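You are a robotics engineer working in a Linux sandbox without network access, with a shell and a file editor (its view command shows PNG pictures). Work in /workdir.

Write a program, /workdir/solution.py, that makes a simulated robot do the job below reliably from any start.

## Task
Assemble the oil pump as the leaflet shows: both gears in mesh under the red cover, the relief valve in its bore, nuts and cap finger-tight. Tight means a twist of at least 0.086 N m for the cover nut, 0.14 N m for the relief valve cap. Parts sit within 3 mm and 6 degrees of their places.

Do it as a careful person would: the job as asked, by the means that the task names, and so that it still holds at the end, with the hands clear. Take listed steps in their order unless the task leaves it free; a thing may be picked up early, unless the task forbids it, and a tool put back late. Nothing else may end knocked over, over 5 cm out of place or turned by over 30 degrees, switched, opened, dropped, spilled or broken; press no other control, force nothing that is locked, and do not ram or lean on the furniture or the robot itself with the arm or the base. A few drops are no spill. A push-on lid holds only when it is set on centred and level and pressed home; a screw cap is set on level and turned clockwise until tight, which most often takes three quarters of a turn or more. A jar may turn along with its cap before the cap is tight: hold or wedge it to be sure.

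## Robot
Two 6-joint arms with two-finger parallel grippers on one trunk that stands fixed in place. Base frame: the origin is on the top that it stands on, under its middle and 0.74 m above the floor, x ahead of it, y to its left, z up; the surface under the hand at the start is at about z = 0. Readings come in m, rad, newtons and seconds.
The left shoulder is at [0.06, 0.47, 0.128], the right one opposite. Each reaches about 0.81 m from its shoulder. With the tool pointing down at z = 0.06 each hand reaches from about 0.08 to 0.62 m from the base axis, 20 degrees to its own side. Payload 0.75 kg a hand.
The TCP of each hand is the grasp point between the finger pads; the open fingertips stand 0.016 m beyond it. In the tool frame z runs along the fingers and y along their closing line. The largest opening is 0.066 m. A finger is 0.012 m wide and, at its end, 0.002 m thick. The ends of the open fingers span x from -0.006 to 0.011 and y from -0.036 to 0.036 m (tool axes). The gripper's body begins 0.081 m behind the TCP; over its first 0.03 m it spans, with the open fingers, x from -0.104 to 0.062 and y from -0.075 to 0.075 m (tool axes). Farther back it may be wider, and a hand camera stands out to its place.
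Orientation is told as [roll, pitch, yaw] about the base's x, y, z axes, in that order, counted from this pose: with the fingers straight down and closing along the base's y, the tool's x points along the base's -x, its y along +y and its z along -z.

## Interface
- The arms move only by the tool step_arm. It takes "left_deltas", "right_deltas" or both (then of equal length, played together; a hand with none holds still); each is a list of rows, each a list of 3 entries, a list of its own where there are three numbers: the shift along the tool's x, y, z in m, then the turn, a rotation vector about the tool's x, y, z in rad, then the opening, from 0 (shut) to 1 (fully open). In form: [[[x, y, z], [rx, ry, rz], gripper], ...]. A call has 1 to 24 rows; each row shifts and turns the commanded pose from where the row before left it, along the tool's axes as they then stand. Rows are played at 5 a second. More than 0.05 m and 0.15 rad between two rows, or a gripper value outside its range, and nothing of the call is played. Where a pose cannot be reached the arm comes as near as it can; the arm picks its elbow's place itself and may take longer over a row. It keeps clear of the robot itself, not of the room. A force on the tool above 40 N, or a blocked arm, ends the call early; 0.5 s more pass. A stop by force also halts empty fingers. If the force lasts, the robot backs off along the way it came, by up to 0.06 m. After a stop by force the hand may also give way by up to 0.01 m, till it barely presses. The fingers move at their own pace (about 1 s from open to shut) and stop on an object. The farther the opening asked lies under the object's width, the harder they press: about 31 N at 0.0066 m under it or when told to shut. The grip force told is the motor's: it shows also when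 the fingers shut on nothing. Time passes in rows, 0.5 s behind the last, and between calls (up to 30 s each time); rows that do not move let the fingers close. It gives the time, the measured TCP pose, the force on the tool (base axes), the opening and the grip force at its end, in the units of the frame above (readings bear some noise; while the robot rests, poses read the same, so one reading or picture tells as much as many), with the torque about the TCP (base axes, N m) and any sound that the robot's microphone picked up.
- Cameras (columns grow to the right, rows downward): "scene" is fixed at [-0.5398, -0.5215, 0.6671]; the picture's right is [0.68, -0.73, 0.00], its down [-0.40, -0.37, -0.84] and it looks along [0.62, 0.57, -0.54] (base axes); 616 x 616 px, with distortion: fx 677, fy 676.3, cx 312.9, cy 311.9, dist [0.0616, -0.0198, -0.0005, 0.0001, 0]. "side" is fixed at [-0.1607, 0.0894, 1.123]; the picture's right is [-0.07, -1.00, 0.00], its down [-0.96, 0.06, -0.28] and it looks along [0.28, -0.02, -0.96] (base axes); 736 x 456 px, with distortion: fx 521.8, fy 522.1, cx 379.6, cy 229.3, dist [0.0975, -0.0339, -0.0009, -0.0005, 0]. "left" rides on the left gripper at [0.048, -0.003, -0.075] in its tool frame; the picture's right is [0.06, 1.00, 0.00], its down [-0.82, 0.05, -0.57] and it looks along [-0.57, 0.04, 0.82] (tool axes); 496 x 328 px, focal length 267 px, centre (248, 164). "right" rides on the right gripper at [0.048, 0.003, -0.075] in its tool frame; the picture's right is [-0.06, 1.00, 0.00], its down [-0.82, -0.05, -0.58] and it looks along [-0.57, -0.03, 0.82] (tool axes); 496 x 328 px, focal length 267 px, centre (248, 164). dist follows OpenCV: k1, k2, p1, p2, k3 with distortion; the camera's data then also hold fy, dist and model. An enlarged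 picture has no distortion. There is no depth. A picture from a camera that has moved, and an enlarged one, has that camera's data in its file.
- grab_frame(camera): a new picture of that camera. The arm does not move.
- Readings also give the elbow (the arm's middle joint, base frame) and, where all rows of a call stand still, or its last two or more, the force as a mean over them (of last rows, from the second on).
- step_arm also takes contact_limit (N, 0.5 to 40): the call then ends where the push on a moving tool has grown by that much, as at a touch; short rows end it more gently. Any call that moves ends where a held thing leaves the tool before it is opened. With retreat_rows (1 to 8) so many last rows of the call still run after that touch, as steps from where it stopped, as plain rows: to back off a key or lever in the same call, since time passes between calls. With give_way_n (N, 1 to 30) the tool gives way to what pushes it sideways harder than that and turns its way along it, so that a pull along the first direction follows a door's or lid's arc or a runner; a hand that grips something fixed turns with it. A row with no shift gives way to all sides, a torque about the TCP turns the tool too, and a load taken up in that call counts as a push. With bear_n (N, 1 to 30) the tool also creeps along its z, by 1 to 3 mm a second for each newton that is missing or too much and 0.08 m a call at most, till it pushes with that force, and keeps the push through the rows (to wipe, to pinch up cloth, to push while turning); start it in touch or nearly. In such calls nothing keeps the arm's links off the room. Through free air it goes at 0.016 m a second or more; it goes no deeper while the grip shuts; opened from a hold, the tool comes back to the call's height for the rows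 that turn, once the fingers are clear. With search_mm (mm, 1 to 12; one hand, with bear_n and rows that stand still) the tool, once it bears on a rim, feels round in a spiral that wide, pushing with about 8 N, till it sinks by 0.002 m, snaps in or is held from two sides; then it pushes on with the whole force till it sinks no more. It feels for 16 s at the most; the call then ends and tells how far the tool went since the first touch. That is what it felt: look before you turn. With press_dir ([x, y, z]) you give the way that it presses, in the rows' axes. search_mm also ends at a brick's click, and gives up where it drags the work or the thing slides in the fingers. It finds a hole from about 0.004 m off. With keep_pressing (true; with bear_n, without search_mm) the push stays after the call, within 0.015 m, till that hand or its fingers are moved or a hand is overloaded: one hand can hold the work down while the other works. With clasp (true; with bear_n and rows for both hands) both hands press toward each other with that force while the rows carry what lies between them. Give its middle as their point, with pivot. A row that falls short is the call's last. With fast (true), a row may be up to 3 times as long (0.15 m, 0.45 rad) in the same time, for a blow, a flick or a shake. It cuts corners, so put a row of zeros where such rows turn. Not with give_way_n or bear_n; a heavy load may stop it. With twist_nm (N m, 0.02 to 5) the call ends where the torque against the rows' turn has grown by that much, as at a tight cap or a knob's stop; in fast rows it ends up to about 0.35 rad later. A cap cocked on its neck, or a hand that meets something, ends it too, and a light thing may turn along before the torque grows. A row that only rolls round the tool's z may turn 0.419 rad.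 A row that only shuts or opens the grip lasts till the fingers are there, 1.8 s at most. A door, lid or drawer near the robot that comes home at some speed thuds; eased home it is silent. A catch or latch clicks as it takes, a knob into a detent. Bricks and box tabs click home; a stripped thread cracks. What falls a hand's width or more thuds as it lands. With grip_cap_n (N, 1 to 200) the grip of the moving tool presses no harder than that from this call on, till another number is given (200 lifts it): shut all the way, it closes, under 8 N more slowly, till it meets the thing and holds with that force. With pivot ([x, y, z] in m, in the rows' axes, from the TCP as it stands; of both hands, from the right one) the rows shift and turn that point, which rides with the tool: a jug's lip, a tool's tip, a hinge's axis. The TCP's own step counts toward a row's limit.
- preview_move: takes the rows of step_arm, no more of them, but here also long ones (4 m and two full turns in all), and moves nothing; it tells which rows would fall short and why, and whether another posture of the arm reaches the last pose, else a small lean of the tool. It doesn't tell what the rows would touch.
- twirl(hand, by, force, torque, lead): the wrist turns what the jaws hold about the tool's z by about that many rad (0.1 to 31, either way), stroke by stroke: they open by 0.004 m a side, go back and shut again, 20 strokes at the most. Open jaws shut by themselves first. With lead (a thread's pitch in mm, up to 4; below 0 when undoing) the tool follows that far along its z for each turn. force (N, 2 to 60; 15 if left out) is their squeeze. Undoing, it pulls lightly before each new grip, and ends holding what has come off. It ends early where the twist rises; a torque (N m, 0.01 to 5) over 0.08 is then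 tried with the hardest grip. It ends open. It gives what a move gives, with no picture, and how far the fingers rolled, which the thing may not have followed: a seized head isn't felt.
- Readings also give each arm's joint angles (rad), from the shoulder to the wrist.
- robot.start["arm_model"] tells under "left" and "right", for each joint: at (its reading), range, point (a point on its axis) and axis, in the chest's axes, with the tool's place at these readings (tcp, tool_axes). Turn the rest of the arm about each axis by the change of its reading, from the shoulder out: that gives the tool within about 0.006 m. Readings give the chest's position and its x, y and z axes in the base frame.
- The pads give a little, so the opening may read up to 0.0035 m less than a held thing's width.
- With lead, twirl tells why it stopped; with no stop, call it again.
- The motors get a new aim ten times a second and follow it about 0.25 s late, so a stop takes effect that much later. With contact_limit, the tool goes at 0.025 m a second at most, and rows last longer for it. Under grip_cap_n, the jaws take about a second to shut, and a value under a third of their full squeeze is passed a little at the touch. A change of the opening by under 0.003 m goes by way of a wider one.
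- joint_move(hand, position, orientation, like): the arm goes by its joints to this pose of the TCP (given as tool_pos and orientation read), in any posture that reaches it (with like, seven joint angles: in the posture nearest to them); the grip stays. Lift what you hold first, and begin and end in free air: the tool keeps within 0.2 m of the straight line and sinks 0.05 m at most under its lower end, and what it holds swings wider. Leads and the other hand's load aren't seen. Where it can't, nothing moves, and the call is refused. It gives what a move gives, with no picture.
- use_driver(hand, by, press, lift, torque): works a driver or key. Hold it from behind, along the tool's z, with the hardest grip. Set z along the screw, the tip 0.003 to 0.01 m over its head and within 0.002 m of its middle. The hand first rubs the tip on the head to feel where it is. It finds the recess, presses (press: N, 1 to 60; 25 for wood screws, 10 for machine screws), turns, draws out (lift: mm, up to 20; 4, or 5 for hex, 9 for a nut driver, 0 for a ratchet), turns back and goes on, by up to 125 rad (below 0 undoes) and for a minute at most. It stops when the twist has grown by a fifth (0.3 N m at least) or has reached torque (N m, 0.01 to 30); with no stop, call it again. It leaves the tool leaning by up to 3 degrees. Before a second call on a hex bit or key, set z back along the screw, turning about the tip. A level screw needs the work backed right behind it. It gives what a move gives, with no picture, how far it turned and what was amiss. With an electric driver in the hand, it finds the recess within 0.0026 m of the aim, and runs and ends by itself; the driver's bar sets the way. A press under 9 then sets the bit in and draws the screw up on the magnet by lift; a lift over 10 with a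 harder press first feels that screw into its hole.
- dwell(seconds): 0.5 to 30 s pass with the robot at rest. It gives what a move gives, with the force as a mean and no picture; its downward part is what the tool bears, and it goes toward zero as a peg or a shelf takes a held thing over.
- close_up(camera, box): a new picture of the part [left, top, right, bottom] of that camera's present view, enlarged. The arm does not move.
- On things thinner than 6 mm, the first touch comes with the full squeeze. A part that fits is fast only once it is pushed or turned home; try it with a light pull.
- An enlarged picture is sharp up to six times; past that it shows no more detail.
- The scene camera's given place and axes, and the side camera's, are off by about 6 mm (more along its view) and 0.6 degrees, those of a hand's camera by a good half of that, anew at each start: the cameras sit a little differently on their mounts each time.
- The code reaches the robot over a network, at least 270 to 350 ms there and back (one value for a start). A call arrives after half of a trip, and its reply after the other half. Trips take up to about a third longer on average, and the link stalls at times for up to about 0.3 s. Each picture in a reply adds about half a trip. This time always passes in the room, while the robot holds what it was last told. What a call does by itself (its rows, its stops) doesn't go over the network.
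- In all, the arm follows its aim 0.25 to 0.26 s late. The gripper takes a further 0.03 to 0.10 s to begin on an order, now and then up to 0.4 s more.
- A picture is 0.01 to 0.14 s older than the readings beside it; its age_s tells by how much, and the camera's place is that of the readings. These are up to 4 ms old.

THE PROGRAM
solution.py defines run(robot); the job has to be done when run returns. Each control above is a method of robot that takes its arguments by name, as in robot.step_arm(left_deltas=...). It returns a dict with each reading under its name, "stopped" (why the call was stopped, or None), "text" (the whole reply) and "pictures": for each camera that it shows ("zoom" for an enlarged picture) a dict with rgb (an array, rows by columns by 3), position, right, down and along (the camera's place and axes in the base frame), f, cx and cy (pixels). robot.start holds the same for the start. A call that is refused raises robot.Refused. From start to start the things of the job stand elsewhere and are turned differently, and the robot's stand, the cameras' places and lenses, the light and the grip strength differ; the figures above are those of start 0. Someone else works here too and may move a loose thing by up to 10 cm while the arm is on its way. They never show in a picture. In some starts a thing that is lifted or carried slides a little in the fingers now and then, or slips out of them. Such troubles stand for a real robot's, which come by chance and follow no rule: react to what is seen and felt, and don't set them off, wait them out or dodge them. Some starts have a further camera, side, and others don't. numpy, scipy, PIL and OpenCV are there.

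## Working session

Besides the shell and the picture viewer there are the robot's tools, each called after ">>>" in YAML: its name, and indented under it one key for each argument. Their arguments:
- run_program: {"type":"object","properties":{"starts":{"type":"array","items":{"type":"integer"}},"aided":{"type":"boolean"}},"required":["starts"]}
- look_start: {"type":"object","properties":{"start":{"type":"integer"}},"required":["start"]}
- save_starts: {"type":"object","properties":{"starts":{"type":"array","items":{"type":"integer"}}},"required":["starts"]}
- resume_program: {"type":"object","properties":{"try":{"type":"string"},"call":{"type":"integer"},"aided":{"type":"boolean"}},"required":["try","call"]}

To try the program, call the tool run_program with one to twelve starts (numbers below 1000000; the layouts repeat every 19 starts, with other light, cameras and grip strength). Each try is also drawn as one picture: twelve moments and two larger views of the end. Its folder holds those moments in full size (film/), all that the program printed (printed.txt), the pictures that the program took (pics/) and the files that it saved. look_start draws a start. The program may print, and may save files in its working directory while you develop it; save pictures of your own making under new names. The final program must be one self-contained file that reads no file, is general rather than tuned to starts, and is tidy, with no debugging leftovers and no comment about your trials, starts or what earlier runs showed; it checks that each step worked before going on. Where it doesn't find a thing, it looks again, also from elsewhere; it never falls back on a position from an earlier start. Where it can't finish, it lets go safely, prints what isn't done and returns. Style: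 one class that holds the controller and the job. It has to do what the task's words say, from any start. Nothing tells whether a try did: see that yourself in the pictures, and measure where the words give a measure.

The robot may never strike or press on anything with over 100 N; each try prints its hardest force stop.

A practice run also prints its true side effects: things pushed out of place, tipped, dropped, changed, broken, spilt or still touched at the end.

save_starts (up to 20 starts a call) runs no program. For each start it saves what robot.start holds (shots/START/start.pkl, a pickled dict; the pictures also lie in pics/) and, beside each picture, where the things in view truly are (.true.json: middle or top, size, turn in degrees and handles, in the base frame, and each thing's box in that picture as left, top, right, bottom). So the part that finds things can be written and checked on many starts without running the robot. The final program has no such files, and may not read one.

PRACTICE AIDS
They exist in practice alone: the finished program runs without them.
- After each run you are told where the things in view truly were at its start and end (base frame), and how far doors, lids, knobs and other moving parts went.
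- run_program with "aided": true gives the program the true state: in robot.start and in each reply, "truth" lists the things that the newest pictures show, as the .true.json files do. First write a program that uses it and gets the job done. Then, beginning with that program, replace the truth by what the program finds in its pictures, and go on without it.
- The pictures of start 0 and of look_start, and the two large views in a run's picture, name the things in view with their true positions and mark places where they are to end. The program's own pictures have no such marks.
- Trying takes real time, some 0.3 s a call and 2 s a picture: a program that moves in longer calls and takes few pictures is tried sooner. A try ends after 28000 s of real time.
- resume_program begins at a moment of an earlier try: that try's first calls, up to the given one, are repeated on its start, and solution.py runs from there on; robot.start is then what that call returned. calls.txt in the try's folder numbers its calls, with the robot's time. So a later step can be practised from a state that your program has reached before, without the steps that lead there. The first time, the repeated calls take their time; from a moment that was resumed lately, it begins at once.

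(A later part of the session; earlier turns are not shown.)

```bash
cd /workdir && diff -r tmp/src_039 src; echo ------; diff -r tmp/src_036 tmp/src_039
```

```text
diff -r tmp/src_039/c_view.py src/c_view.py
138a139,144
>     def swing(self, point, shift):
>         """The turn about the camera that shifts a point's image by so many pixels."""
>         eye = self.T[:3, 3]
>         turn = rot(np.cross(unit(point - eye), self.rays(self.project(point) + shift)))
>         return pose(eye - turn @ eye, turn)
> 
179d184
<     middle, eye = apply(T, EZ * shape.height / 2), view.T[:3, 3]
187,188c192
<         swing = rot(np.cross(unit(middle - eye), view.rays(view.project(middle) + shift)))
<         guess = pose(eye - swing @ eye, swing) @ guess
---
>         guess = view.swing(apply(T, EZ * shape.height / 2), shift) @ guess
diff -r tmp/src_039/e_find.py src/e_find.py
172a173,186
> def guesses_on(view, body, part):
>     """The likeliest poses, at any tilt, of a part that may have come to lie on the body."""
>     bare, middle, tries = copy.copy(view), apply(body.T, (0, 10, DECK_Z + 12)), []
>     bare.blockers = [(shape, T) for shape, T in view.blockers if shape is not body.shape]
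>     for tilt in np.arange(0, 181, 15) * DEG:
>         for axis in ring(tilt, corners=int(30 * np.sin(tilt)) + 1):
>             T = pose(rotation=rot(np.r_[axis, 0]) @ body.T[:3, :3])
>             T = pose(middle - part.middle(T)) @ T
>             score, shift = bare.slide(part.shape, T, body.shape.reach, 0.4 + part.shape.reach / 60)
>             tries.append((score, view.swing(middle, shift) @ T))
>     tries.sort(key=lambda t: -t[0])
>     return [locate(bare, part.shape, T, 3, 0.33).T for _, T in tries[:12]]
> 
> 
diff -r tmp/src_039/g_job.py src/g_job.py
380a381,393
>     def scan_body(self, arm, part):
>         """The pose of one of the larger parts if it shows on top of the body, or else None."""
>         if self.body.T is None or part.shape.reach < 15:
>             return None
>         view, matches = self.close_up(arm, self.body.T, self.body.box + (-25, 25), part), []
>         for T in guesses_on(view, self.body, part):
>             T, height = self.bench.rested(part, T, view.T[:3, 3], 15)
>             matches.append(locate(view, part.shape, T, 2, 0) if height else Match(T))
>         match = max(matches, key=lambda match: match.share ** 2 * match.count)
>         self.show('lost_scanbody_' + part.kind, view, part, match)  #DBG
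>         sure = match.share > (0.65 if part.kind in GEARS else 0.77) and match.count > 300
>         return match.T if sure else None
> 
407a421,422
>             if arm and part.T is None:
>                 part.T = self.scan_body(arm, part)
661a677,680
>             T = self.scan_body(arm, part)
>             if T is not None and (tilt_of(T) > 0.25 or (T - part.T)[2, 3] > 18):
>                 part.T = T
>                 break
------
diff -r tmp/src_036/f_bench.py tmp/src_039/f_bench.py
15,17c15,17
< # Each thread's pitch, the length over which it runs down, and the twist that counts as tight.
< THREADS = {'nut': (1.2, 7.2, 0.086), 'cap': (1.5, 6.0, 0.14)}
< TWIST_MARGIN = 0.07  # for the wrist's friction, which shows in the twist that is read
---
> # Each thread's pitch, the length over which it runs down, and the twist that is read when it is
> # tight: the one asked for, and a margin for the wrist's friction and the reading's noise.
> THREADS = {'nut': (1.2, 7.2, 0.086 + 0.1), 'cap': (1.5, 6.0, 0.14 + 0.07)}
47c47,48
<         self.spin = upright(0, 0, 0, -np.arctan2(G[1, 1], G[0, 1]))  # turns the closing line onto x
---
>         x, y = G[:2, int(abs(G[2, 1]) < 0.7)]  # the tool's y, or in a grip on the ends its x
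>         self.spin = upright(0, 0, 0, -np.arctan2(y, x))  # turns that line onto the part's x
71a73,82
> def ends_of(kind):
>     """The grips on the two ends of a part that can lie level."""
>     length = SHAPES[kind].height
>     if 90 not in RESTS.get(kind, ()) or length > FULL_GAP:
>         return []
>     middle, pads = pose(EZ * length / 2, rot(EX * np.pi / 2)), pose((-3, 0, -PAD_Z))
>     return [Grip(middle @ pose(rotation=rot(EY * turn * DEG) @ rot(EZ * flip)) @ pads, length)
>             for turn in range(0, 360, 6) for flip in (0, np.pi)]
> 
> 
86a98
>         self.daring = 0     # by how much a pose may cut into the margins
140c152
<         if min(room, leeway) < 0:
---
>         if min(room, leeway) < -self.daring:
152c164
<         return np.maximum(faults, 0).sum() if roomy > 0 and letdowns < 2 else np.inf
---
>         return np.maximum(faults, 0).sum() if roomy > -self.daring and letdowns < 2 else np.inf
266c278
<                 steep = T[2, 2] < -0.4
---
>                 steep = T[2, 2] < -0.4 and abs(T[2, 1]) < 0.7
275,276d286
<                 if abs(T[2, 1]) >= 0.7:
<                     continue
320c330
<     def relay(self, part, source, tilts):
---
>     def relay(self, part, source, tilts, further_grips=()):
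324,325c334,335
<         for shifts in ((0,), (4, -4, 7, -7)):
<             grips = grips_of(part.kind, leans, np.inf, shifts)
---
>         usual = (grips_of(part.kind, leans, np.inf, shifts) for shifts in ((0,), (4, -4, 7, -7)))
>         for grips in itertools.chain(usual, [further_grips]):
337a348,357
> 
>     def freeing(self, part):
>         """An arm and a grip that lift a part out of a tight spot as it lies."""
>         lying = tilt_of(part.T) / DEG
>         tilts = [tilt for tilt in RESTS.get(part.kind, [0]) if abs(tilt - lying) < 30]
>         plan = self.relay(part, part.T, tilts, ends_of(part.kind))
>         self.daring = 2
>         plan = plan or self.relay(part, part.T, tilts, ends_of(part.kind))
>         self.daring = 0
>         return plan
diff -r tmp/src_036/g_job.py tmp/src_039/g_job.py
566,567d565
<         lying = tilt_of(part.T) / DEG
<         as_it_lies = [tilt for tilt in RESTS.get(part.kind, []) if tilt and abs(tilt - lying) < 30]
569c567
<         plan = plan or self.bench.relay(part, part.T, as_it_lies)
---
>         plan = plan or self.bench.freeing(part)
694c692
<             snug = np.mean(twists[-4:]) >= tight + TWIST_MARGIN
---
>             snug = np.mean(twists[-4:]) >= tight
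```

>>> run_program:
  starts: [190,192,193,194,195,196,197,201,202,203,204,206]
  aided: true

```text
start 190: the program ran to its end; ended at 698 s after 363 calls; force stops 0; side effects: none; picture: runs/041_start190/film.png
truly, at the start (base frame, m): oil pump body middle [0.149, -0.045, 0.039], turned 102.0 degrees; drive gear middle [0.022, 0.153, 0.035], turned -53.0 degrees; idler gear middle [0.085, 0.231, 0.025], turned 46.0 degrees; pump cover middle [0.136, 0.121, 0.013], turned -46.0 degrees; relief plunger middle [0.048, -0.053, 0.018], turned 72.0 degrees; relief spring middle [0.148, -0.169, 0.014], turned 110.0 degrees; cover nut middle [0.16, -0.221, 0.006], turned 169.0 degrees; cover nut middle [0.317, -0.23, 0.006], turned -13.0 degrees; relief valve cap middle [0.047, -0.245, 0.017], turned 1.0 degrees; duct tape middle [0.5, -0.45, 0.024], turned -78.0 degrees; leaflet middle [0.423, 0.072, 0.133], turned -98.0 degrees
truly, at the end (base frame, m): oil pump body middle [0.149, -0.046, 0.039], turned 102.0 degrees; drive gear middle [0.164, -0.06, 0.047], turned 166.0 degrees; idler gear middle [0.157, -0.026, 0.037], turned 96.0 degrees; pump cover middle [0.16, -0.043, 0.061], turned 102.0 degrees; relief plunger middle [0.048, -0.053, 0.018], turned 72.0 degrees; relief spring middle [0.148, -0.169, 0.014], turned 110.0 degrees; cover nut middle [0.16, -0.221, 0.006], turned 169.0 degrees; cover nut middle [0.317, -0.23, 0.006], turned -13.0 degrees; relief valve cap middle [0.047, -0.245, 0.017], turned 1.0 degrees; duct tape middle [0.5, -0.45, 0.024], turned -78.0 degrees; leaflet middle [0.423, 0.072, 0.133], turned -98.0 degrees
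The oil pump is assembled.

start 192: the program ran to its end; ended at 452 s after 236 calls; force stops 0; side effects: none; picture: runs/041_start192/film.png
truly, at the start (base frame, m): oil pump body middle [0.203, -0.011, 0.039], turned 114.0 degrees; drive gear middle [0.118, -0.195, 0.035], turned -60.0 degrees; idler gear middle [0.182, 0.279, 0.025], turned -38.0 degrees; pump cover middle [0.092, 0.167, 0.013], turned -32.0 degrees; relief plunger middle [0.318, -0.403, 0.018], turned -127.0 degrees; relief spring middle [0.215, -0.137, 0.014], turned 153.0 degrees; cover nut middle [0.05, -0.103, 0.006], turned 62.0 degrees; cover nut middle [0.067, -0.255, 0.006], turned -72.0 degrees; relief valve cap middle [0.274, -0.124, 0.017], turned -3.0 degrees; leaflet middle [0.44, -0.085, 0.133], turned -92.0 degrees; duct tape middle [0.5, -0.45, 0.024], turned -78.0 degrees
truly, at the end (base frame, m): oil pump body middle [0.203, -0.011, 0.039], turned 114.0 degrees; drive gear middle [0.221, -0.022, 0.047], turned -66.0 degrees; idler gear middle [0.206, 0.01, 0.037], turned -12.0 degrees; pump cover middle [0.214, -0.007, 0.061], turned 114.0 degrees; relief plunger middle [0.318, -0.403, 0.018], turned -127.0 degrees; relief spring middle [0.215, -0.137, 0.014], turned 153.0 degrees; cover nut middle [0.05, -0.103, 0.006], turned 62.0 degrees; cover nut middle [0.067, -0.255, 0.006], turned -72.0 degrees; relief valve cap middle [0.274, -0.124, 0.017], turned -3.0 degrees; duct tape middle [0.5, -0.45, 0.024], turned -78.0 degrees; leaflet middle [0.44, -0.085, 0.133], turned -92.0 degrees
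The oil pump is assembled.

start 193: the program ran to its end; ended at 725 s after 346 calls; force stops 0; side effects: none; picture: runs/041_start193/film.png
truly, at the start (base frame, m): oil pump body middle [0.094, -0.198, 0.039], turned 147.0 degrees; drive gear middle [0.085, -0.016, 0.035], turned 67.0 degrees; idler gear middle [0.236, 0.399, 0.025], turned 71.0 degrees; pump cover middle [0.129, 0.204, 0.013], turned 170.0 degrees; relief plunger middle [0.272, -0.032, 0.018], turned 49.0 degrees; relief spring middle [0.143, -0.085, 0.014], turned -3.0 degrees; cover nut middle [0.119, -0.362, 0.006], turned 52.0 degrees; cover nut middle [0.39, -0.204, 0.006], turned 2.0 degrees; relief valve cap middle [0.235, 0.025, 0.017], turned -41.0 degrees; leaflet middle [0.447, 0.059, 0.133], turned -80.0 degrees; duct tape middle [0.5, -0.35, 0.024], turned -78.0 degrees
truly, at the end (base frame, m): oil pump body middle [0.095, -0.197, 0.039], turned 147.0 degrees; drive gear middle [0.116, -0.197, 0.047], turned -168.0 degrees; idler gear middle [0.086, -0.177, 0.037], turned -97.0 degrees; pump cover middle [0.052, -0.268, 0.011], turned 154.0 degrees; relief plunger middle [0.272, -0.032, 0.018], turned 49.0 degrees; relief spring middle [0.143, -0.085, 0.014], turned -3.0 degrees; cover nut middle [0.119, -0.362, 0.006], turned 52.0 degrees; cover nut middle [0.39, -0.204, 0.006], turned 2.0 degrees; relief valve cap middle [0.235, 0.025, 0.017], turned -41.0 degrees; duct tape middle [0.5, -0.35, 0.024], turned -78.0 degrees; leaflet middle [0.447, 0.059, 0.133], turned -80.0 degrees
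Not done: cover; the fingers did not close well on the cover.

start 194: the program ran to its end; ended at 599 s after 203 calls; force stops 0; side effects: none; picture: runs/041_start194/film.png
truly, at the start (base frame, m): oil pump body middle [0.152, -0.289, 0.039], turned -172.0 degrees; drive gear middle [0.159, 0.113, 0.035], turned 33.0 degrees; idler gear middle [0.297, 0.398, 0.025], turned -116.0 degrees; pump cover middle [0.053, 0.256, 0.013], turned 173.0 degrees; relief plunger middle [0.112, 0.061, 0.018], turned -175.0 degrees; relief spring middle [0.302, -0.248, 0.014], turned -60.0 degrees; cover nut middle [0.006, -0.136, 0.006], turned 123.0 degrees; cover nut middle [0.214, -0.011, 0.006], turned 26.0 degrees; relief valve cap middle [0.13, -0.073, 0.017], turned 128.0 degrees; duct tape middle [0.5, -0.35, 0.024], turned -78.0 degrees; leaflet middle [0.435, 0.082, 0.133], turned -108.0 degrees
truly, at the end (base frame, m): oil pump body middle [0.152, -0.288, 0.039], turned -171.0 degrees; drive gear middle [0.168, -0.274, 0.047], turned 43.0 degrees; idler gear middle [0.133, -0.279, 0.052], turned 122.0 degrees; pump cover middle [0.053, 0.256, 0.013], turned 173.0 degrees; relief plunger middle [0.112, 0.061, 0.018], turned -175.0 degrees; relief spring middle [0.302, -0.248, 0.014], turned -60.0 degrees; cover nut middle [0.006, -0.136, 0.006], turned 123.0 degrees; cover nut middle [0.214, -0.011, 0.006], turned 26.0 degrees; relief valve cap middle [0.13, -0.073, 0.017], turned 128.0 degrees; duct tape middle [0.5, -0.35, 0.024], turned -78.0 degrees; leaflet middle [0.435, 0.082, 0.133], turned -108.0 degrees
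Not done: idler, cover; time.
RuntimeError('time')

start 195: the program ran to its end; ended at 632 s after 273 calls; force stops 0; side effects: none; picture: runs/041_start195/film.png
truly, at the start (base frame, m): oil pump body middle [0.181, 0.042, 0.039], turned -132.0 degrees; drive gear middle [0.188, 0.178, 0.035], turned -6.0 degrees; idler gear middle [0.003, 0.226, 0.025], turned 106.0 degrees; pump cover middle [0.101, 0.254, 0.013], turned 74.0 degrees; relief plunger middle [0.118, -0.206, 0.018], turned 131.0 degrees; relief spring middle [0.033, -0.115, 0.014], turned 91.0 degrees; cover nut middle [0.225, -0.075, 0.006], turned 115.0 degrees; cover nut middle [0.068, -0.33, 0.006], turned 70.0 degrees; relief valve cap middle [0.126, -0.101, 0.017], turned 77.0 degrees; leaflet middle [0.436, 0.095, 0.133], turned -89.0 degrees; duct tape middle [0.5, -0.35, 0.024], turned -78.0 degrees
truly, at the end (base frame, m): oil pump body middle [0.181, 0.039, 0.039], turned -132.0 degrees; drive gear middle [0.184, 0.06, 0.047], turned -117.0 degrees; idler gear middle [0.161, 0.034, 0.037], turned -165.0 degrees; pump cover middle [0.161, 0.193, 0.013], turned 118.0 degrees; relief plunger middle [0.118, -0.206, 0.018], turned 131.0 degrees; relief spring middle [0.033, -0.115, 0.014], turned 91.0 degrees; cover nut middle [0.225, -0.075, 0.006], turned 115.0 degrees; cover nut middle [0.068, -0.33, 0.006], turned 70.0 degrees; relief valve cap middle [0.126, -0.101, 0.017], turned 77.0 degrees; duct tape middle [0.5, -0.35, 0.024], turned -78.0 degrees; leaflet middle [0.436, 0.095, 0.133], turned -89.0 degrees
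Not done: cover; time.
RuntimeError('time')

start 196: the program ran to its end; ended at 372 s after 191 calls; force stops 0; side effects: none; picture: runs/041_start196/film.png
truly, at the start (base frame, m): oil pump body middle [0.133, -0.113, 0.039], turned 90.0 degrees; drive gear middle [0.087, 0.053, 0.035], turned -175.0 degrees; idler gear middle [0.219, 0.064, 0.025], turned -129.0 degrees; pump cover middle [0.097, 0.268, 0.013], turned -115.0 degrees; relief plunger middle [0.212, -0.437, 0.018], turned 139.0 degrees; relief spring middle [0.105, -0.251, 0.014], turned 21.0 degrees; cover nut middle [0.021, -0.313, 0.006], turned 177.0 degrees; cover nut middle [0.109, -0.21, 0.006], turned 121.0 degrees; relief valve cap middle [0.231, -0.026, 0.017], turned -76.0 degrees; duct tape middle [0.5, -0.45, 0.024], turned -78.0 degrees
truly, at the end (base frame, m): oil pump body middle [0.133, -0.113, 0.039], turned 90.0 degrees; drive gear middle [0.144, -0.13, 0.047], turned -120.0 degrees; idler gear middle [0.144, -0.094, 0.037], turned 102.0 degrees; pump cover middle [0.145, -0.112, 0.061], turned 90.0 degrees; relief plunger middle [0.212, -0.437, 0.018], turned 139.0 degrees; relief spring middle [0.105, -0.251, 0.014], turned 21.0 degrees; cover nut middle [0.021, -0.313, 0.006], turned 177.0 degrees; cover nut middle [0.109, -0.21, 0.006], turned 121.0 degrees; relief valve cap middle [0.231, -0.026, 0.017], turned -76.0 degrees; duct tape middle [0.5, -0.45, 0.024], turned -78.0 degrees
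The oil pump is assembled.

start 197: the program ran to its end; ended at 571 s after 246 calls; force stops 0; side effects: oil cover is still touched; picture: runs/041_start197/film.png
truly, at the start (base frame, m): oil pump body middle [0.124, 0.108, 0.039], turned -84.0 degrees; drive gear middle [0.103, -0.03, 0.035], turned -17.0 degrees; idler gear middle [0.249, 0.239, 0.025], turned 165.0 degrees; pump cover middle [0.046, 0.316, 0.013], turned -1.0 degrees; relief plunger middle [0.32, -0.282, 0.018], turned -134.0 degrees; relief spring middle [0.297, 0.083, 0.014], turned 173.0 degrees; cover nut middle [0.142, -0.159, 0.006], turned -72.0 degrees; cover nut middle [0.183, -0.017, 0.006], turned 153.0 degrees; relief valve cap middle [0.233, -0.088, 0.017], turned -20.0 degrees; leaflet middle [0.432, 0.009, 0.133], turned -93.0 degrees; duct tape middle [0.5, -0.35, 0.024], turned -78.0 degrees
truly, at the end (base frame, m): oil pump body middle [0.123, 0.106, 0.039], turned -85.0 degrees; drive gear middle [0.11, 0.122, 0.047], turned 170.0 degrees; idler gear middle [0.113, 0.087, 0.037], turned -178.0 degrees; pump cover middle [0.112, 0.104, 0.062], turned -85.0 degrees; relief plunger middle [0.32, -0.282, 0.018], turned -134.0 degrees; relief spring middle [0.297, 0.083, 0.014], turned 173.0 degrees; cover nut middle [0.142, -0.159, 0.006], turned -72.0 degrees; cover nut middle [0.183, -0.017, 0.006], turned 153.0 degrees; relief valve cap middle [0.233, -0.088, 0.017], turned -20.0 degrees; duct tape middle [0.5, -0.35, 0.024], turned -78.0 degrees; leaflet middle [0.432, 0.009, 0.133], turned -93.0 degrees
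Not done: cover; time.
RuntimeError('time')

start 201: the program ran to its end; ended at 669 s after 315 calls; force stops 0; side effects: none; picture: runs/041_start201/film.png
truly, at the start (base frame, m): oil pump body middle [0.203, -0.097, 0.039], turned -161.0 degrees; drive gear middle [0.279, 0.298, 0.035], turned 143.0 degrees; idler gear middle [0.203, 0.023, 0.025], turned 164.0 degrees; pump cover middle [0.04, 0.247, 0.013], turned 92.0 degrees; relief plunger middle [0.107, 0.082, 0.018], turned -33.0 degrees; relief spring middle [0.174, -0.326, 0.014], turned 67.0 degrees; cover nut middle [0.172, -0.228, 0.006], turned 131.0 degrees; cover nut middle [0.096, -0.2, 0.006], turned 173.0 degrees; relief valve cap middle [0.016, -0.151, 0.017], turned 121.0 degrees; duct tape middle [0.5, -0.45, 0.024], turned -78.0 degrees; leaflet middle [0.444, -0.047, 0.133], turned -104.0 degrees
truly, at the end (base frame, m): oil pump body middle [0.202, -0.098, 0.039], turned -161.0 degrees; drive gear middle [0.215, -0.081, 0.047], turned 94.0 degrees; idler gear middle [0.181, -0.093, 0.037], turned -3.0 degrees; pump cover middle [0.174, -0.03, 0.031], turned -163.0 degrees; relief plunger middle [0.107, 0.082, 0.018], turned -33.0 degrees; relief spring middle [0.174, -0.326, 0.014], turned 67.0 degrees; cover nut middle [0.172, -0.228, 0.006], turned 131.0 degrees; cover nut middle [0.096, -0.2, 0.006], turned 173.0 degrees; relief valve cap middle [0.016, -0.151, 0.017], turned 121.0 degrees; duct tape middle [0.5, -0.45, 0.024], turned -78.0 degrees; leaflet middle [0.444, -0.047, 0.133], turned -104.0 degrees
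Not done: cover; time.
RuntimeError('time')

start 202: the program ran to its end; ended at 687 s after 286 calls; force stops 0; side effects: none; picture: runs/041_start202/film.png
truly, at the start (base frame, m): oil pump body middle [0.193, 0.005, 0.039], turned 12.0 degrees; drive gear middle [0.279, 0.379, 0.035], turned -128.0 degrees; idler gear middle [0.101, 0.198, 0.025], turned -76.0 degrees; pump cover middle [0.101, 0.289, 0.013], turned 7.0 degrees; relief plunger middle [0.258, 0.131, 0.018], turned -104.0 degrees; relief spring middle [0.041, -0.094, 0.014], turned 72.0 degrees; cover nut middle [-0.003, -0.216, 0.006], turned -84.0 degrees; cover nut middle [0.099, -0.126, 0.006], turned 53.0 degrees; relief valve cap middle [0.275, -0.154, 0.017], turned -123.0 degrees; leaflet middle [0.455, 0.107, 0.133], turned -91.0 degrees; duct tape middle [0.5, -0.35, 0.024], turned -78.0 degrees
truly, at the end (base frame, m): oil pump body middle [0.192, 0.003, 0.039], turned 13.0 degrees; drive gear middle [0.178, -0.011, 0.047], turned 14.0 degrees; idler gear middle [0.212, -0.004, 0.037], turned -6.0 degrees; pump cover middle [0.175, 0.115, 0.013], turned 24.0 degrees; relief plunger middle [0.258, 0.131, 0.018], turned -104.0 degrees; relief spring middle [0.041, -0.094, 0.014], turned 72.0 degrees; cover nut middle [-0.003, -0.216, 0.006], turned -84.0 degrees; cover nut middle [0.099, -0.126, 0.006], turned 53.0 degrees; relief valve cap middle [0.275, -0.154, 0.017], turned -123.0 degrees; duct tape middle [0.5, -0.35, 0.024], turned -78.0 degrees; leaflet middle [0.455, 0.107, 0.133], turned -91.0 degrees
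Not done: cover; time.
RuntimeError('time')

start 203: the program ran to its end; ended at 454 s after 220 calls; force stops 0; side effects: none; picture: runs/041_start203/film.png
truly, at the start (base frame, m): oil pump body middle [0.224, -0.1, 0.039], turned 79.0 degrees; drive gear middle [0.074, -0.065, 0.035], turned 68.0 degrees; idler gear middle [0.267, 0.253, 0.025], turned -91.0 degrees; pump cover middle [0.032, 0.268, 0.013], turned -39.0 degrees; relief plunger middle [0.105, -0.33, 0.018], turned 62.0 degrees; relief spring middle [0.214, -0.34, 0.014], turned -39.0 degrees; cover nut middle [0.265, -0.236, 0.006], turned 64.0 degrees; cover nut middle [0.004, -0.285, 0.006], turned 52.0 degrees; relief valve cap middle [0.111, -0.194, 0.017], turned -174.0 degrees; duct tape middle [0.5, -0.45, 0.024], turned -78.0 degrees; leaflet middle [0.431, -0.05, 0.133], turned -94.0 degrees
truly, at the end (base frame, m): oil pump body middle [0.224, -0.1, 0.039], turned 79.0 degrees; drive gear middle [0.231, -0.119, 0.047], turned 168.0 degrees; idler gear middle [0.238, -0.085, 0.037], turned 151.0 degrees; pump cover middle [0.235, -0.102, 0.061], turned 79.0 degrees; relief plunger middle [0.105, -0.33, 0.018], turned 62.0 degrees; relief spring middle [0.214, -0.34, 0.014], turned -39.0 degrees; cover nut middle [0.265, -0.236, 0.006], turned 64.0 degrees; cover nut middle [0.004, -0.285, 0.006], turned 52.0 degrees; relief valve cap middle [0.111, -0.194, 0.017], turned -174.0 degrees; duct tape middle [0.5, -0.45, 0.024], turned -78.0 degrees; leaflet middle [0.431, -0.05, 0.133], turned -94.0 degrees
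The oil pump is assembled.

start 204: the program ran to its end; ended at 648 s after 280 calls; force stops 0; side effects: none; picture: runs/041_start204/film.png
truly, at the start (base frame, m): oil pump body middle [0.144, -0.109, 0.039], turned -71.0 degrees; drive gear middle [0.149, 0.015, 0.035], turned 153.0 degrees; idler gear middle [0.252, 0.035, 0.025], turned 119.0 degrees; pump cover middle [0.014, 0.268, 0.013], turned -47.0 degrees; relief plunger middle [0.249, -0.228, 0.018], turned 92.0 degrees; relief spring middle [0.046, -0.32, 0.014], turned 60.0 degrees; cover nut middle [0.17, -0.35, 0.006], turned -70.0 degrees; cover nut middle [0.02, -0.124, 0.006], turned -176.0 degrees; relief valve cap middle [0.153, -0.276, 0.017], turned 54.0 degrees; duct tape middle [0.5, -0.45, 0.024], turned -78.0 degrees; leaflet middle [0.403, -0.001, 0.133], turned -90.0 degrees
truly, at the end (base frame, m): oil pump body middle [0.144, -0.107, 0.039], turned -72.0 degrees; drive gear middle [0.128, -0.094, 0.047], turned -83.0 degrees; idler gear middle [0.139, -0.128, 0.037], turned 30.0 degrees; pump cover middle [0.22, -0.116, 0.011], turned -117.0 degrees; relief plunger middle [0.249, -0.228, 0.018], turned 92.0 degrees; relief spring middle [0.046, -0.32, 0.014], turned 60.0 degrees; cover nut middle [0.17, -0.35, 0.006], turned -70.0 degrees; cover nut middle [0.02, -0.124, 0.006], turned -176.0 degrees; relief valve cap middle [0.153, -0.276, 0.017], turned 54.0 degrees; leaflet middle [0.403, -0.001, 0.133], turned -90.0 degrees; duct tape middle [0.5, -0.45, 0.024], turned -78.0 degrees
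Not done: cover; time.
RuntimeError('time')

start 206: the program ran to its end; ended at 435 s after 228 calls; force stops 0; side effects: none; picture: runs/041_start206/film.png
truly, at the start (base frame, m): oil pump body middle [0.147, -0.063, 0.039], turned 174.0 degrees; drive gear middle [0.028, -0.13, 0.035], turned -3.0 degrees; idler gear middle [0.22, -0.378, 0.025], turned 162.0 degrees; pump cover middle [0.217, -0.2, 0.013], turned 15.0 degrees; relief plunger middle [0.289, 0.049, 0.018], turned 157.0 degrees; relief spring middle [0.019, 0.075, 0.014], turned 88.0 degrees; cover nut middle [0.115, 0.102, 0.006], turned -16.0 degrees; cover nut middle [0.174, 0.275, 0.006], turned -115.0 degrees; relief valve cap middle [0.168, 0.148, 0.017], turned 9.0 degrees
truly, at the end (base frame, m): oil pump body middle [0.147, -0.062, 0.039], turned 174.0 degrees; drive gear middle [0.165, -0.053, 0.047], turned 68.0 degrees; idler gear middle [0.131, -0.049, 0.037], turned 153.0 degrees; pump cover middle [0.148, -0.051, 0.061], turned 173.0 degrees; relief plunger middle [0.289, 0.049, 0.018], turned 157.0 degrees; relief spring middle [0.019, 0.075, 0.014], turned 88.0 degrees; cover nut middle [0.115, 0.102, 0.006], turned -16.0 degrees; cover nut middle [0.174, 0.275, 0.006], turned -115.0 degrees; relief valve cap middle [0.168, 0.148, 0.017], turned 9.0 degrees; door lever middle [0.511, -0.672, 0.281], turned to -0.0 degrees (shut 0.0, open 40.0)
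truly, parts that move: door lever turns from 0 (shut) to 40 (open) degrees: -0 at the start, -0 to -0 on the way, -0 at the end
The oil pump is assembled.
```

```bash
cd /workdir; ls runs/041_start190 | head -20; for s in 190 192 193 194 195 196 197 201 202 203 204 206; do echo "== $s"; grep -h "SETBACK\|INDUCED\|scanbody\|DONE\|FIRST" runs/041_start$s/log.txt | cut -c1-170; done
```

```text
calls.txt
film
film.png
log.txt
moves.pkl
pics
printed.txt
solution.py
state_138.pkl.gz
state_361.pkl.gz
state_363.pkl.gz
state_46.pkl.gz
state_82.pkl.gz
v001_found_cover.jpg
v002_found_gearrack.jpg
v003_found_valverack.jpg
v004_found_nut.jpg
v005_found_nut.jpg
v006_found_spring.jpg
v007_found_body.jpg
== 190
0:0/0 FIRST 1
82:169/322 STATE DONE drive cpu 49.37
97:198/345 INDUCED idler [-2.08  6.11  0.  ] 0.0
103:204/390 #43 lost_scanbody_idler share 0.779 682 T [146.2  -17.49  33.9 ] yaw 85.2 tilt 41.1 lm None
103:204/390 SETBACK the idler is not on its seat
138:284/509 STATE DONE idler cpu 76.431
155:324/544 INDUCED cover [-1.62 13.78  0.  ] 0.0
155:324/544 SETBACK induced
305:572/971 #95 lost_scanbody_cover share 0.841 226 T [177.43 -28.26  77.35] yaw 106.2 tilt 123.6 lm None
324:599/1033 #99 lost_scanbody_cover share 0.879 637 T [169.8  -27.15  70.5 ] yaw 106.6 tilt 56.2 lm None
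361:688/1081 STATE DONE cover cpu 184.918
== 192
0:0/0 FIRST 1
96:180/322 STATE DONE drive cpu 46.041
110:213/345 INDUCED idler [-2.3   2.47 -0.  ] 0.0
116:218/384 #44 lost_scanbody_idler share 0.767 660 T [194.61  22.73  33.41] yaw 135.5 tilt 36.5 lm None
116:218/384 SETBACK the idler is not on its seat
154:295/466 STATE DONE idler cpu 65.471
187:365/580 INDUCED cover [-8.71  9.13 -0.  ] 0.0
187:365/580 SETBACK induced
201:371/677 #60 lost_scanbody_cover share 0.939 527 T [195.79   2.71  68.28] yaw 112.3 tilt 52.4 lm None
234:443/729 STATE DONE cover cpu 101.413
== 193
0:0/0 FIRST 2
79:173/325 STATE DONE drive cpu 50.783
128:262/404 STATE DONE idler cpu 57.358
167:343/467 INDUCED cover [-3.13  1.46 -0.  ] 0.0
173:350/499 #66 lost_scanbody_cover share 0.675 126 T [ 119.78 -191.07   83.44] yaw 157.1 tilt 149.7 lm None
177:360/536 #69 lost_scanbody_cover share 0.689 61 T [  79.13 -251.22   93.52] yaw -164.2 tilt 73.1 lm None
182:376/576 #72 lost_scanbody_cover share 0.491 350 T [  65.36 -234.68   67.36] yaw -167.2 tilt 116.4 lm None
182:376/576 SETBACK the cover is not on its seat
199:417/614 SETBACK the fingers did not close well on the cover
211:424/686 #76 lost_scanbody_cover share 0.498 309 T [  82.73 -240.54   62.48] yaw 139.9 tilt 25.9 lm None
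221:451/717 SETBACK the cover was not where it had been
226:472/733 SETBACK the cover calls for another grip
241:502/755 SETBACK the fingers did not close well on the cover
252:524/772 SETBACK the fingers did not close well on the cover
254:528/781 SETBACK the cover calls for another grip
257:537/790 SETBACK the cover calls for another grip
261:546/804 SETBACK the cover calls for another grip
266:558/812 SETBACK the cover calls for another grip
282:572/863 #95 lost_scanbody_cover share 0.617 107 T [  75.36 -205.96   64.95] yaw 139.3 tilt 30.5 lm None
289:600/884 SETBACK the cover was not where it had been
293:615/896 SETBACK the cover calls for another grip
303:636/919 SETBACK the cover was not where it had been
308:649/927 SETBACK the cover calls for another grip
322:663/962 #106 lost_scanbody_cover share 0.8 70 T [  65.78 -194.86   78.83] yaw 48.4 tilt 174.1 lm None
326:679/972 SETBACK the cover was not where it had been
336:702/987 SETBACK the fingers did not close well on the cover
345:720/1001 SETBACK the fingers did not close well on the cover
== 194
0:0/0 FIRST 1
60:141/419 SETBACK the drive was not where it had been
139:458/1029 STATE DONE drive cpu 220.265
178:538/1079 INDUCED idler [-6.49 13.93 -0.  ] 0.0
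178:538/1079 SETBACK induced
203:545/1179 #63 lost_scanbody_idler share 0.641 663 T [ 124.91 -265.51   34.93] yaw -162.8 tilt 41.6 lm None
== 195
0:0/0 FIRST 0
62:145/301 INDUCED drive [-2.66  6.37  0.  ] 0.0
62:145/301 SETBACK induced
112:274/607 STATE DONE drive cpu 107.44
142:296/861 SETBACK the idler was not where it had been
180:436/917 INDUCED idler [-0.72  9.4  -0.  ] 0.0
180:436/917 SETBACK induced
201:442/1040 #56 lost_scanbody_idler share 0.785 633 T [154.61  49.93  32.51] yaw -122.5 tilt 39.5 lm None
234:552/1092 STATE DONE idler cpu 217.194
247:582/1108 SETBACK the left arm was stopped: stopped in row 5 (left hand): the held thing left the tool; the commanded pose is now the measured one
267:623/1139 INDUCED cover [ 0.58  6.08 -0.  ] 0.0
273:629/1157 #77 lost_scanbody_cover share 0.469 326 T [173.23  70.37  75.09] yaw -132.2 tilt 84.8 lm None
== 196
0:0/0 FIRST 2
91:186/363 STATE DONE drive cpu 60.089
123:235/412 STATE DONE idler cpu 63.916
142:279/442 INDUCED cover [ 0.64  8.6  -0.  ] 0.0
142:279/442 SETBACK induced
157:285/528 #50 lost_scanbody_cover share 0.975 357 T [ 146.42 -101.9    81.05] yaw 90.7 tilt 3.9 lm None
190:364/620 STATE DONE cover cpu 92.11
== 197
0:0/0 FIRST 0
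59:150/314 INDUCED drive [-3.8 -9.8 -0. ] 0.0
59:150/314 SETBACK induced
91:156/889 #30 lost_scanbody_drive share 0.762 749 T [ 96.02 117.66  30.46] yaw -77.3 tilt 37.5 lm None
119:350/930 STATE DONE drive cpu 196.152
132:375/946 INDUCED idler [ 3.76  5.52 -0.  ] 0.0
138:380/971 #47 lost_scanbody_idler share 0.861 610 T [125.72 101.47  34.01] yaw -97.3 tilt 40.8 lm None
138:380/971 SETBACK the idler is not on its seat
175:444/1016 STATE DONE idler cpu 210.899
187:466/1031 INDUCED cover [ 3.21  5.84 -0.  ] 0.0
193:473/1045 #64 lost_scanbody_cover share 0.479 349 T [113.59 109.87  76.99] yaw -86.4 tilt 155.7 lm None
197:485/1062 #67 lost_scanbody_cover share 0.469 239 T [ 83.92  54.94 103.53] yaw -154.4 tilt 98.5 lm None
201:494/1080 #70 lost_scanbody_cover share 0.572 180 T [117.86 117.77  79.9 ] yaw 90.3 tilt 153.6 lm None
201:494/1080 SETBACK the cover is not on its seat
203:504/1085 SETBACK the cover calls for another grip
212:513/1104 SETBACK the cover was not where it had been
== 201
0:0/0 FIRST 0
67:151/306 INDUCED drive [3.45 1.47 0.  ] 0.0
73:156/333 #35 lost_scanbody_drive share 0.621 728 T [231.07 -67.92  35.07] yaw 179.8 tilt 42.1 lm None
80:183/383 #38 lost_scanbody_drive share 0.685 717 T [232.16 -67.14  35.32] yaw -180.0 tilt 42.3 lm None
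80:183/383 SETBACK the drive is not on its seat
82:198/399 SETBACK the drive calls for another grip
116:267/506 STATE DONE drive cpu 87.145
128:289/526 INDUCED idler [ 6.52  3.65 -0.  ] 0.0
134:295/577 #56 lost_scanbody_idler share 0.869 572 T [198.03 -79.51  31.96] yaw 176.7 tilt 38.8 lm None
134:295/577 SETBACK the idler is not on its seat
164:354/634 STATE DONE idler cpu 104.595
179:389/663 INDUCED cover [-6.61  2.47 -0.  ] 0.0
185:396/701 #73 lost_scanbody_cover share 0.409 496 T [181.22 -53.15  77.24] yaw 175.7 tilt 100.2 lm None
192:421/739 #76 lost_scanbody_cover share 0.519 181 T [188.22 -93.69  87.4 ] yaw -163.2 tilt 140.7 lm None
197:437/775 #79 lost_scanbody_cover share 0.497 187 T [217.44 -93.18  75.54] yaw -164.5 tilt 143.3 lm None
197:437/775 SETBACK the cover is not on its seat
218:470/856 #83 lost_scanbody_cover share 0.408 169 T [222.01 -89.94  82.58] yaw -165.3 tilt 144.2 lm None
237:498/935 #87 lost_scanbody_cover share 0.454 515 T [188.69 -57.55  73.31] yaw -171.2 tilt 132.5 lm None
258:540/1007 #91 lost_scanbody_cover share 0.352 432 T [205.49 -80.69  75.48] yaw 168.0 tilt 132.3 lm None
274:576/1048 #92 lost_scanbody_cover share 0.0 0 T [213.41 -85.78  68.  ] yaw -179.9 tilt 0.0 lm None
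296:610/1102 #96 lost_scanbody_cover share 0.595 153 T [190.46 -92.97  83.8 ] yaw 19.0 tilt 144.9 lm None
315:650/1150 #97 lost_scanbody_cover share 0.0 0 T [207.63 -94.75  49.  ] yaw -179.8 tilt 0.0 lm None
== 202
0:0/0 FIRST 0
56:132/261 INDUCED drive [-0.09 11.86  0.  ] 0.0
56:132/261 SETBACK induced
69:138/321 #28 lost_scanbody_drive share 0.663 733 T [178.92   5.34  32.8 ] yaw 10.2 tilt 39.3 lm None
97:258/656 SETBACK the drive did not go in
122:338/818 STATE DONE drive cpu 155.806
137:372/840 INDUCED idler [-12.43  13.47  -0.  ] 0.0
137:372/840 SETBACK induced
150:378/903 #48 lost_scanbody_idler share 0.661 566 T [232.18 -20.33  73.5 ] yaw 58.0 tilt 121.3 lm None
232:546/1027 STATE DONE idler cpu 191.651
249:582/1051 INDUCED cover [ 1.42  2.62 -0.  ] 0.0
259:603/1075 #77 lost_scanbody_cover share 0.434 175 T [224.13  34.74 107.48] yaw 30.6 tilt 81.4 lm None
264:618/1095 #80 lost_scanbody_cover share 0.315 314 T [166.32 -42.19  95.18] yaw 52.8 tilt 96.5 lm None
271:640/1114 #83 lost_scanbody_cover share 0.506 83 T [159.29  60.43  94.89] yaw -29.4 tilt 85.9 lm None
271:640/1114 SETBACK the cover is not on its seat
282:666/1141 SETBACK the cover was not where it had been
== 203
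0:0/0 FIRST 2
81:167/306 STATE DONE drive cpu 44.999
87:181/329 SETBACK the idler was not where it had been
141:284/442 STATE DONE idler cpu 61.655
156:321/469 INDUCED cover [-1.16  3.31  0.  ] 0.0
162:328/513 #59 lost_scanbody_cover share 0.698 457 T [ 234.4  -102.31   35.84] yaw 78.5 tilt 8.0 lm None
169:354/560 #62 lost_scanbody_cover share 0.428 180 T [232.23 -96.49  91.13] yaw -117.6 tilt 133.5 lm None
174:370/602 #65 lost_scanbody_cover share 0.5 160 T [ 193.23 -128.76  107.87] yaw 59.9 tilt 82.4 lm None
174:370/602 SETBACK the cover is not on its seat
185:393/646 SETBACK the cover was not where it had been
218:445/691 STATE DONE cover cpu 97.991
== 204
0:0/0 FIRST 0
61:144/290 INDUCED drive [-3.46 -7.55 -0.  ] 0.0
67:149/321 #34 lost_scanbody_drive share 0.661 732 T [ 119.32 -108.77   32.37] yaw -66.3 tilt 41.7 lm None
67:149/321 SETBACK the drive is not on its seat
91:214/438 SETBACK the drive did not go in
115:259/536 STATE DONE drive cpu 90.354
130:288/564 INDUCED idler [10.76 10.53  0.  ] 0.0
130:288/564 SETBACK induced
166:294/900 #54 lost_scanbody_idler share 0.762 660 T [ 158.25 -121.38   31.94] yaw -65.2 tilt 41.2 lm None
193:433/939 STATE DONE idler cpu 178.79
227:498/986 INDUCED cover [0.71 3.42 0.  ] 0.0
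233:504/1006 #77 lost_scanbody_cover share 0.468 331 T [ 155.11 -129.83   82.88] yaw -85.3 tilt 80.9 lm None
240:527/1029 #80 lost_scanbody_cover share 0.363 292 T [159.89 -84.68 100.25] yaw -79.3 tilt 81.8 lm None
245:543/1046 #83 lost_scanbody_cover share 0.499 395 T [ 165.75 -143.36   74.16] yaw -81.1 tilt 61.6 lm None
245:543/1046 SETBACK the cover is not on its seat
250:563/1057 SETBACK the cover calls for another grip
252:577/1081 SETBACK the cover calls for another grip
254:577/1123 SETBACK no hand can take the cover
264:620/1141 SETBACK the fingers did not close well on the cover
280:634/1177 #92 lost_scanbody_cover share 0.38 79 T [163.08 -76.79  92.54] yaw -178.5 tilt 141.1 lm None
== 206
0:0/0 FIRST 1
79:163/315 STATE DONE drive cpu 48.65
91:188/333 INDUCED idler [ 7.42 -9.46 -0.  ] 0.0
91:188/333 SETBACK induced
106:194/432 #45 lost_scanbody_idler share 0.716 659 T [141.16 -67.82  34.5 ] yaw 172.0 tilt 42.2 lm None
137:262/482 STATE DONE idler cpu 74.21
150:286/501 INDUCED cover [  6.83 -10.74   0.  ] 0.0
150:286/501 SETBACK induced
167:292/618 #60 lost_scanbody_cover share 0.908 238 T [156.04 -80.57  76.69] yaw 160.3 tilt 125.9 lm None
190:336/756 #65 lost_scanbody_cover share 0.867 398 T [157.64 -69.14  70.  ] yaw 161.4 tilt 53.2 lm None
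225:424/807 STATE DONE cover cpu 127.55
```

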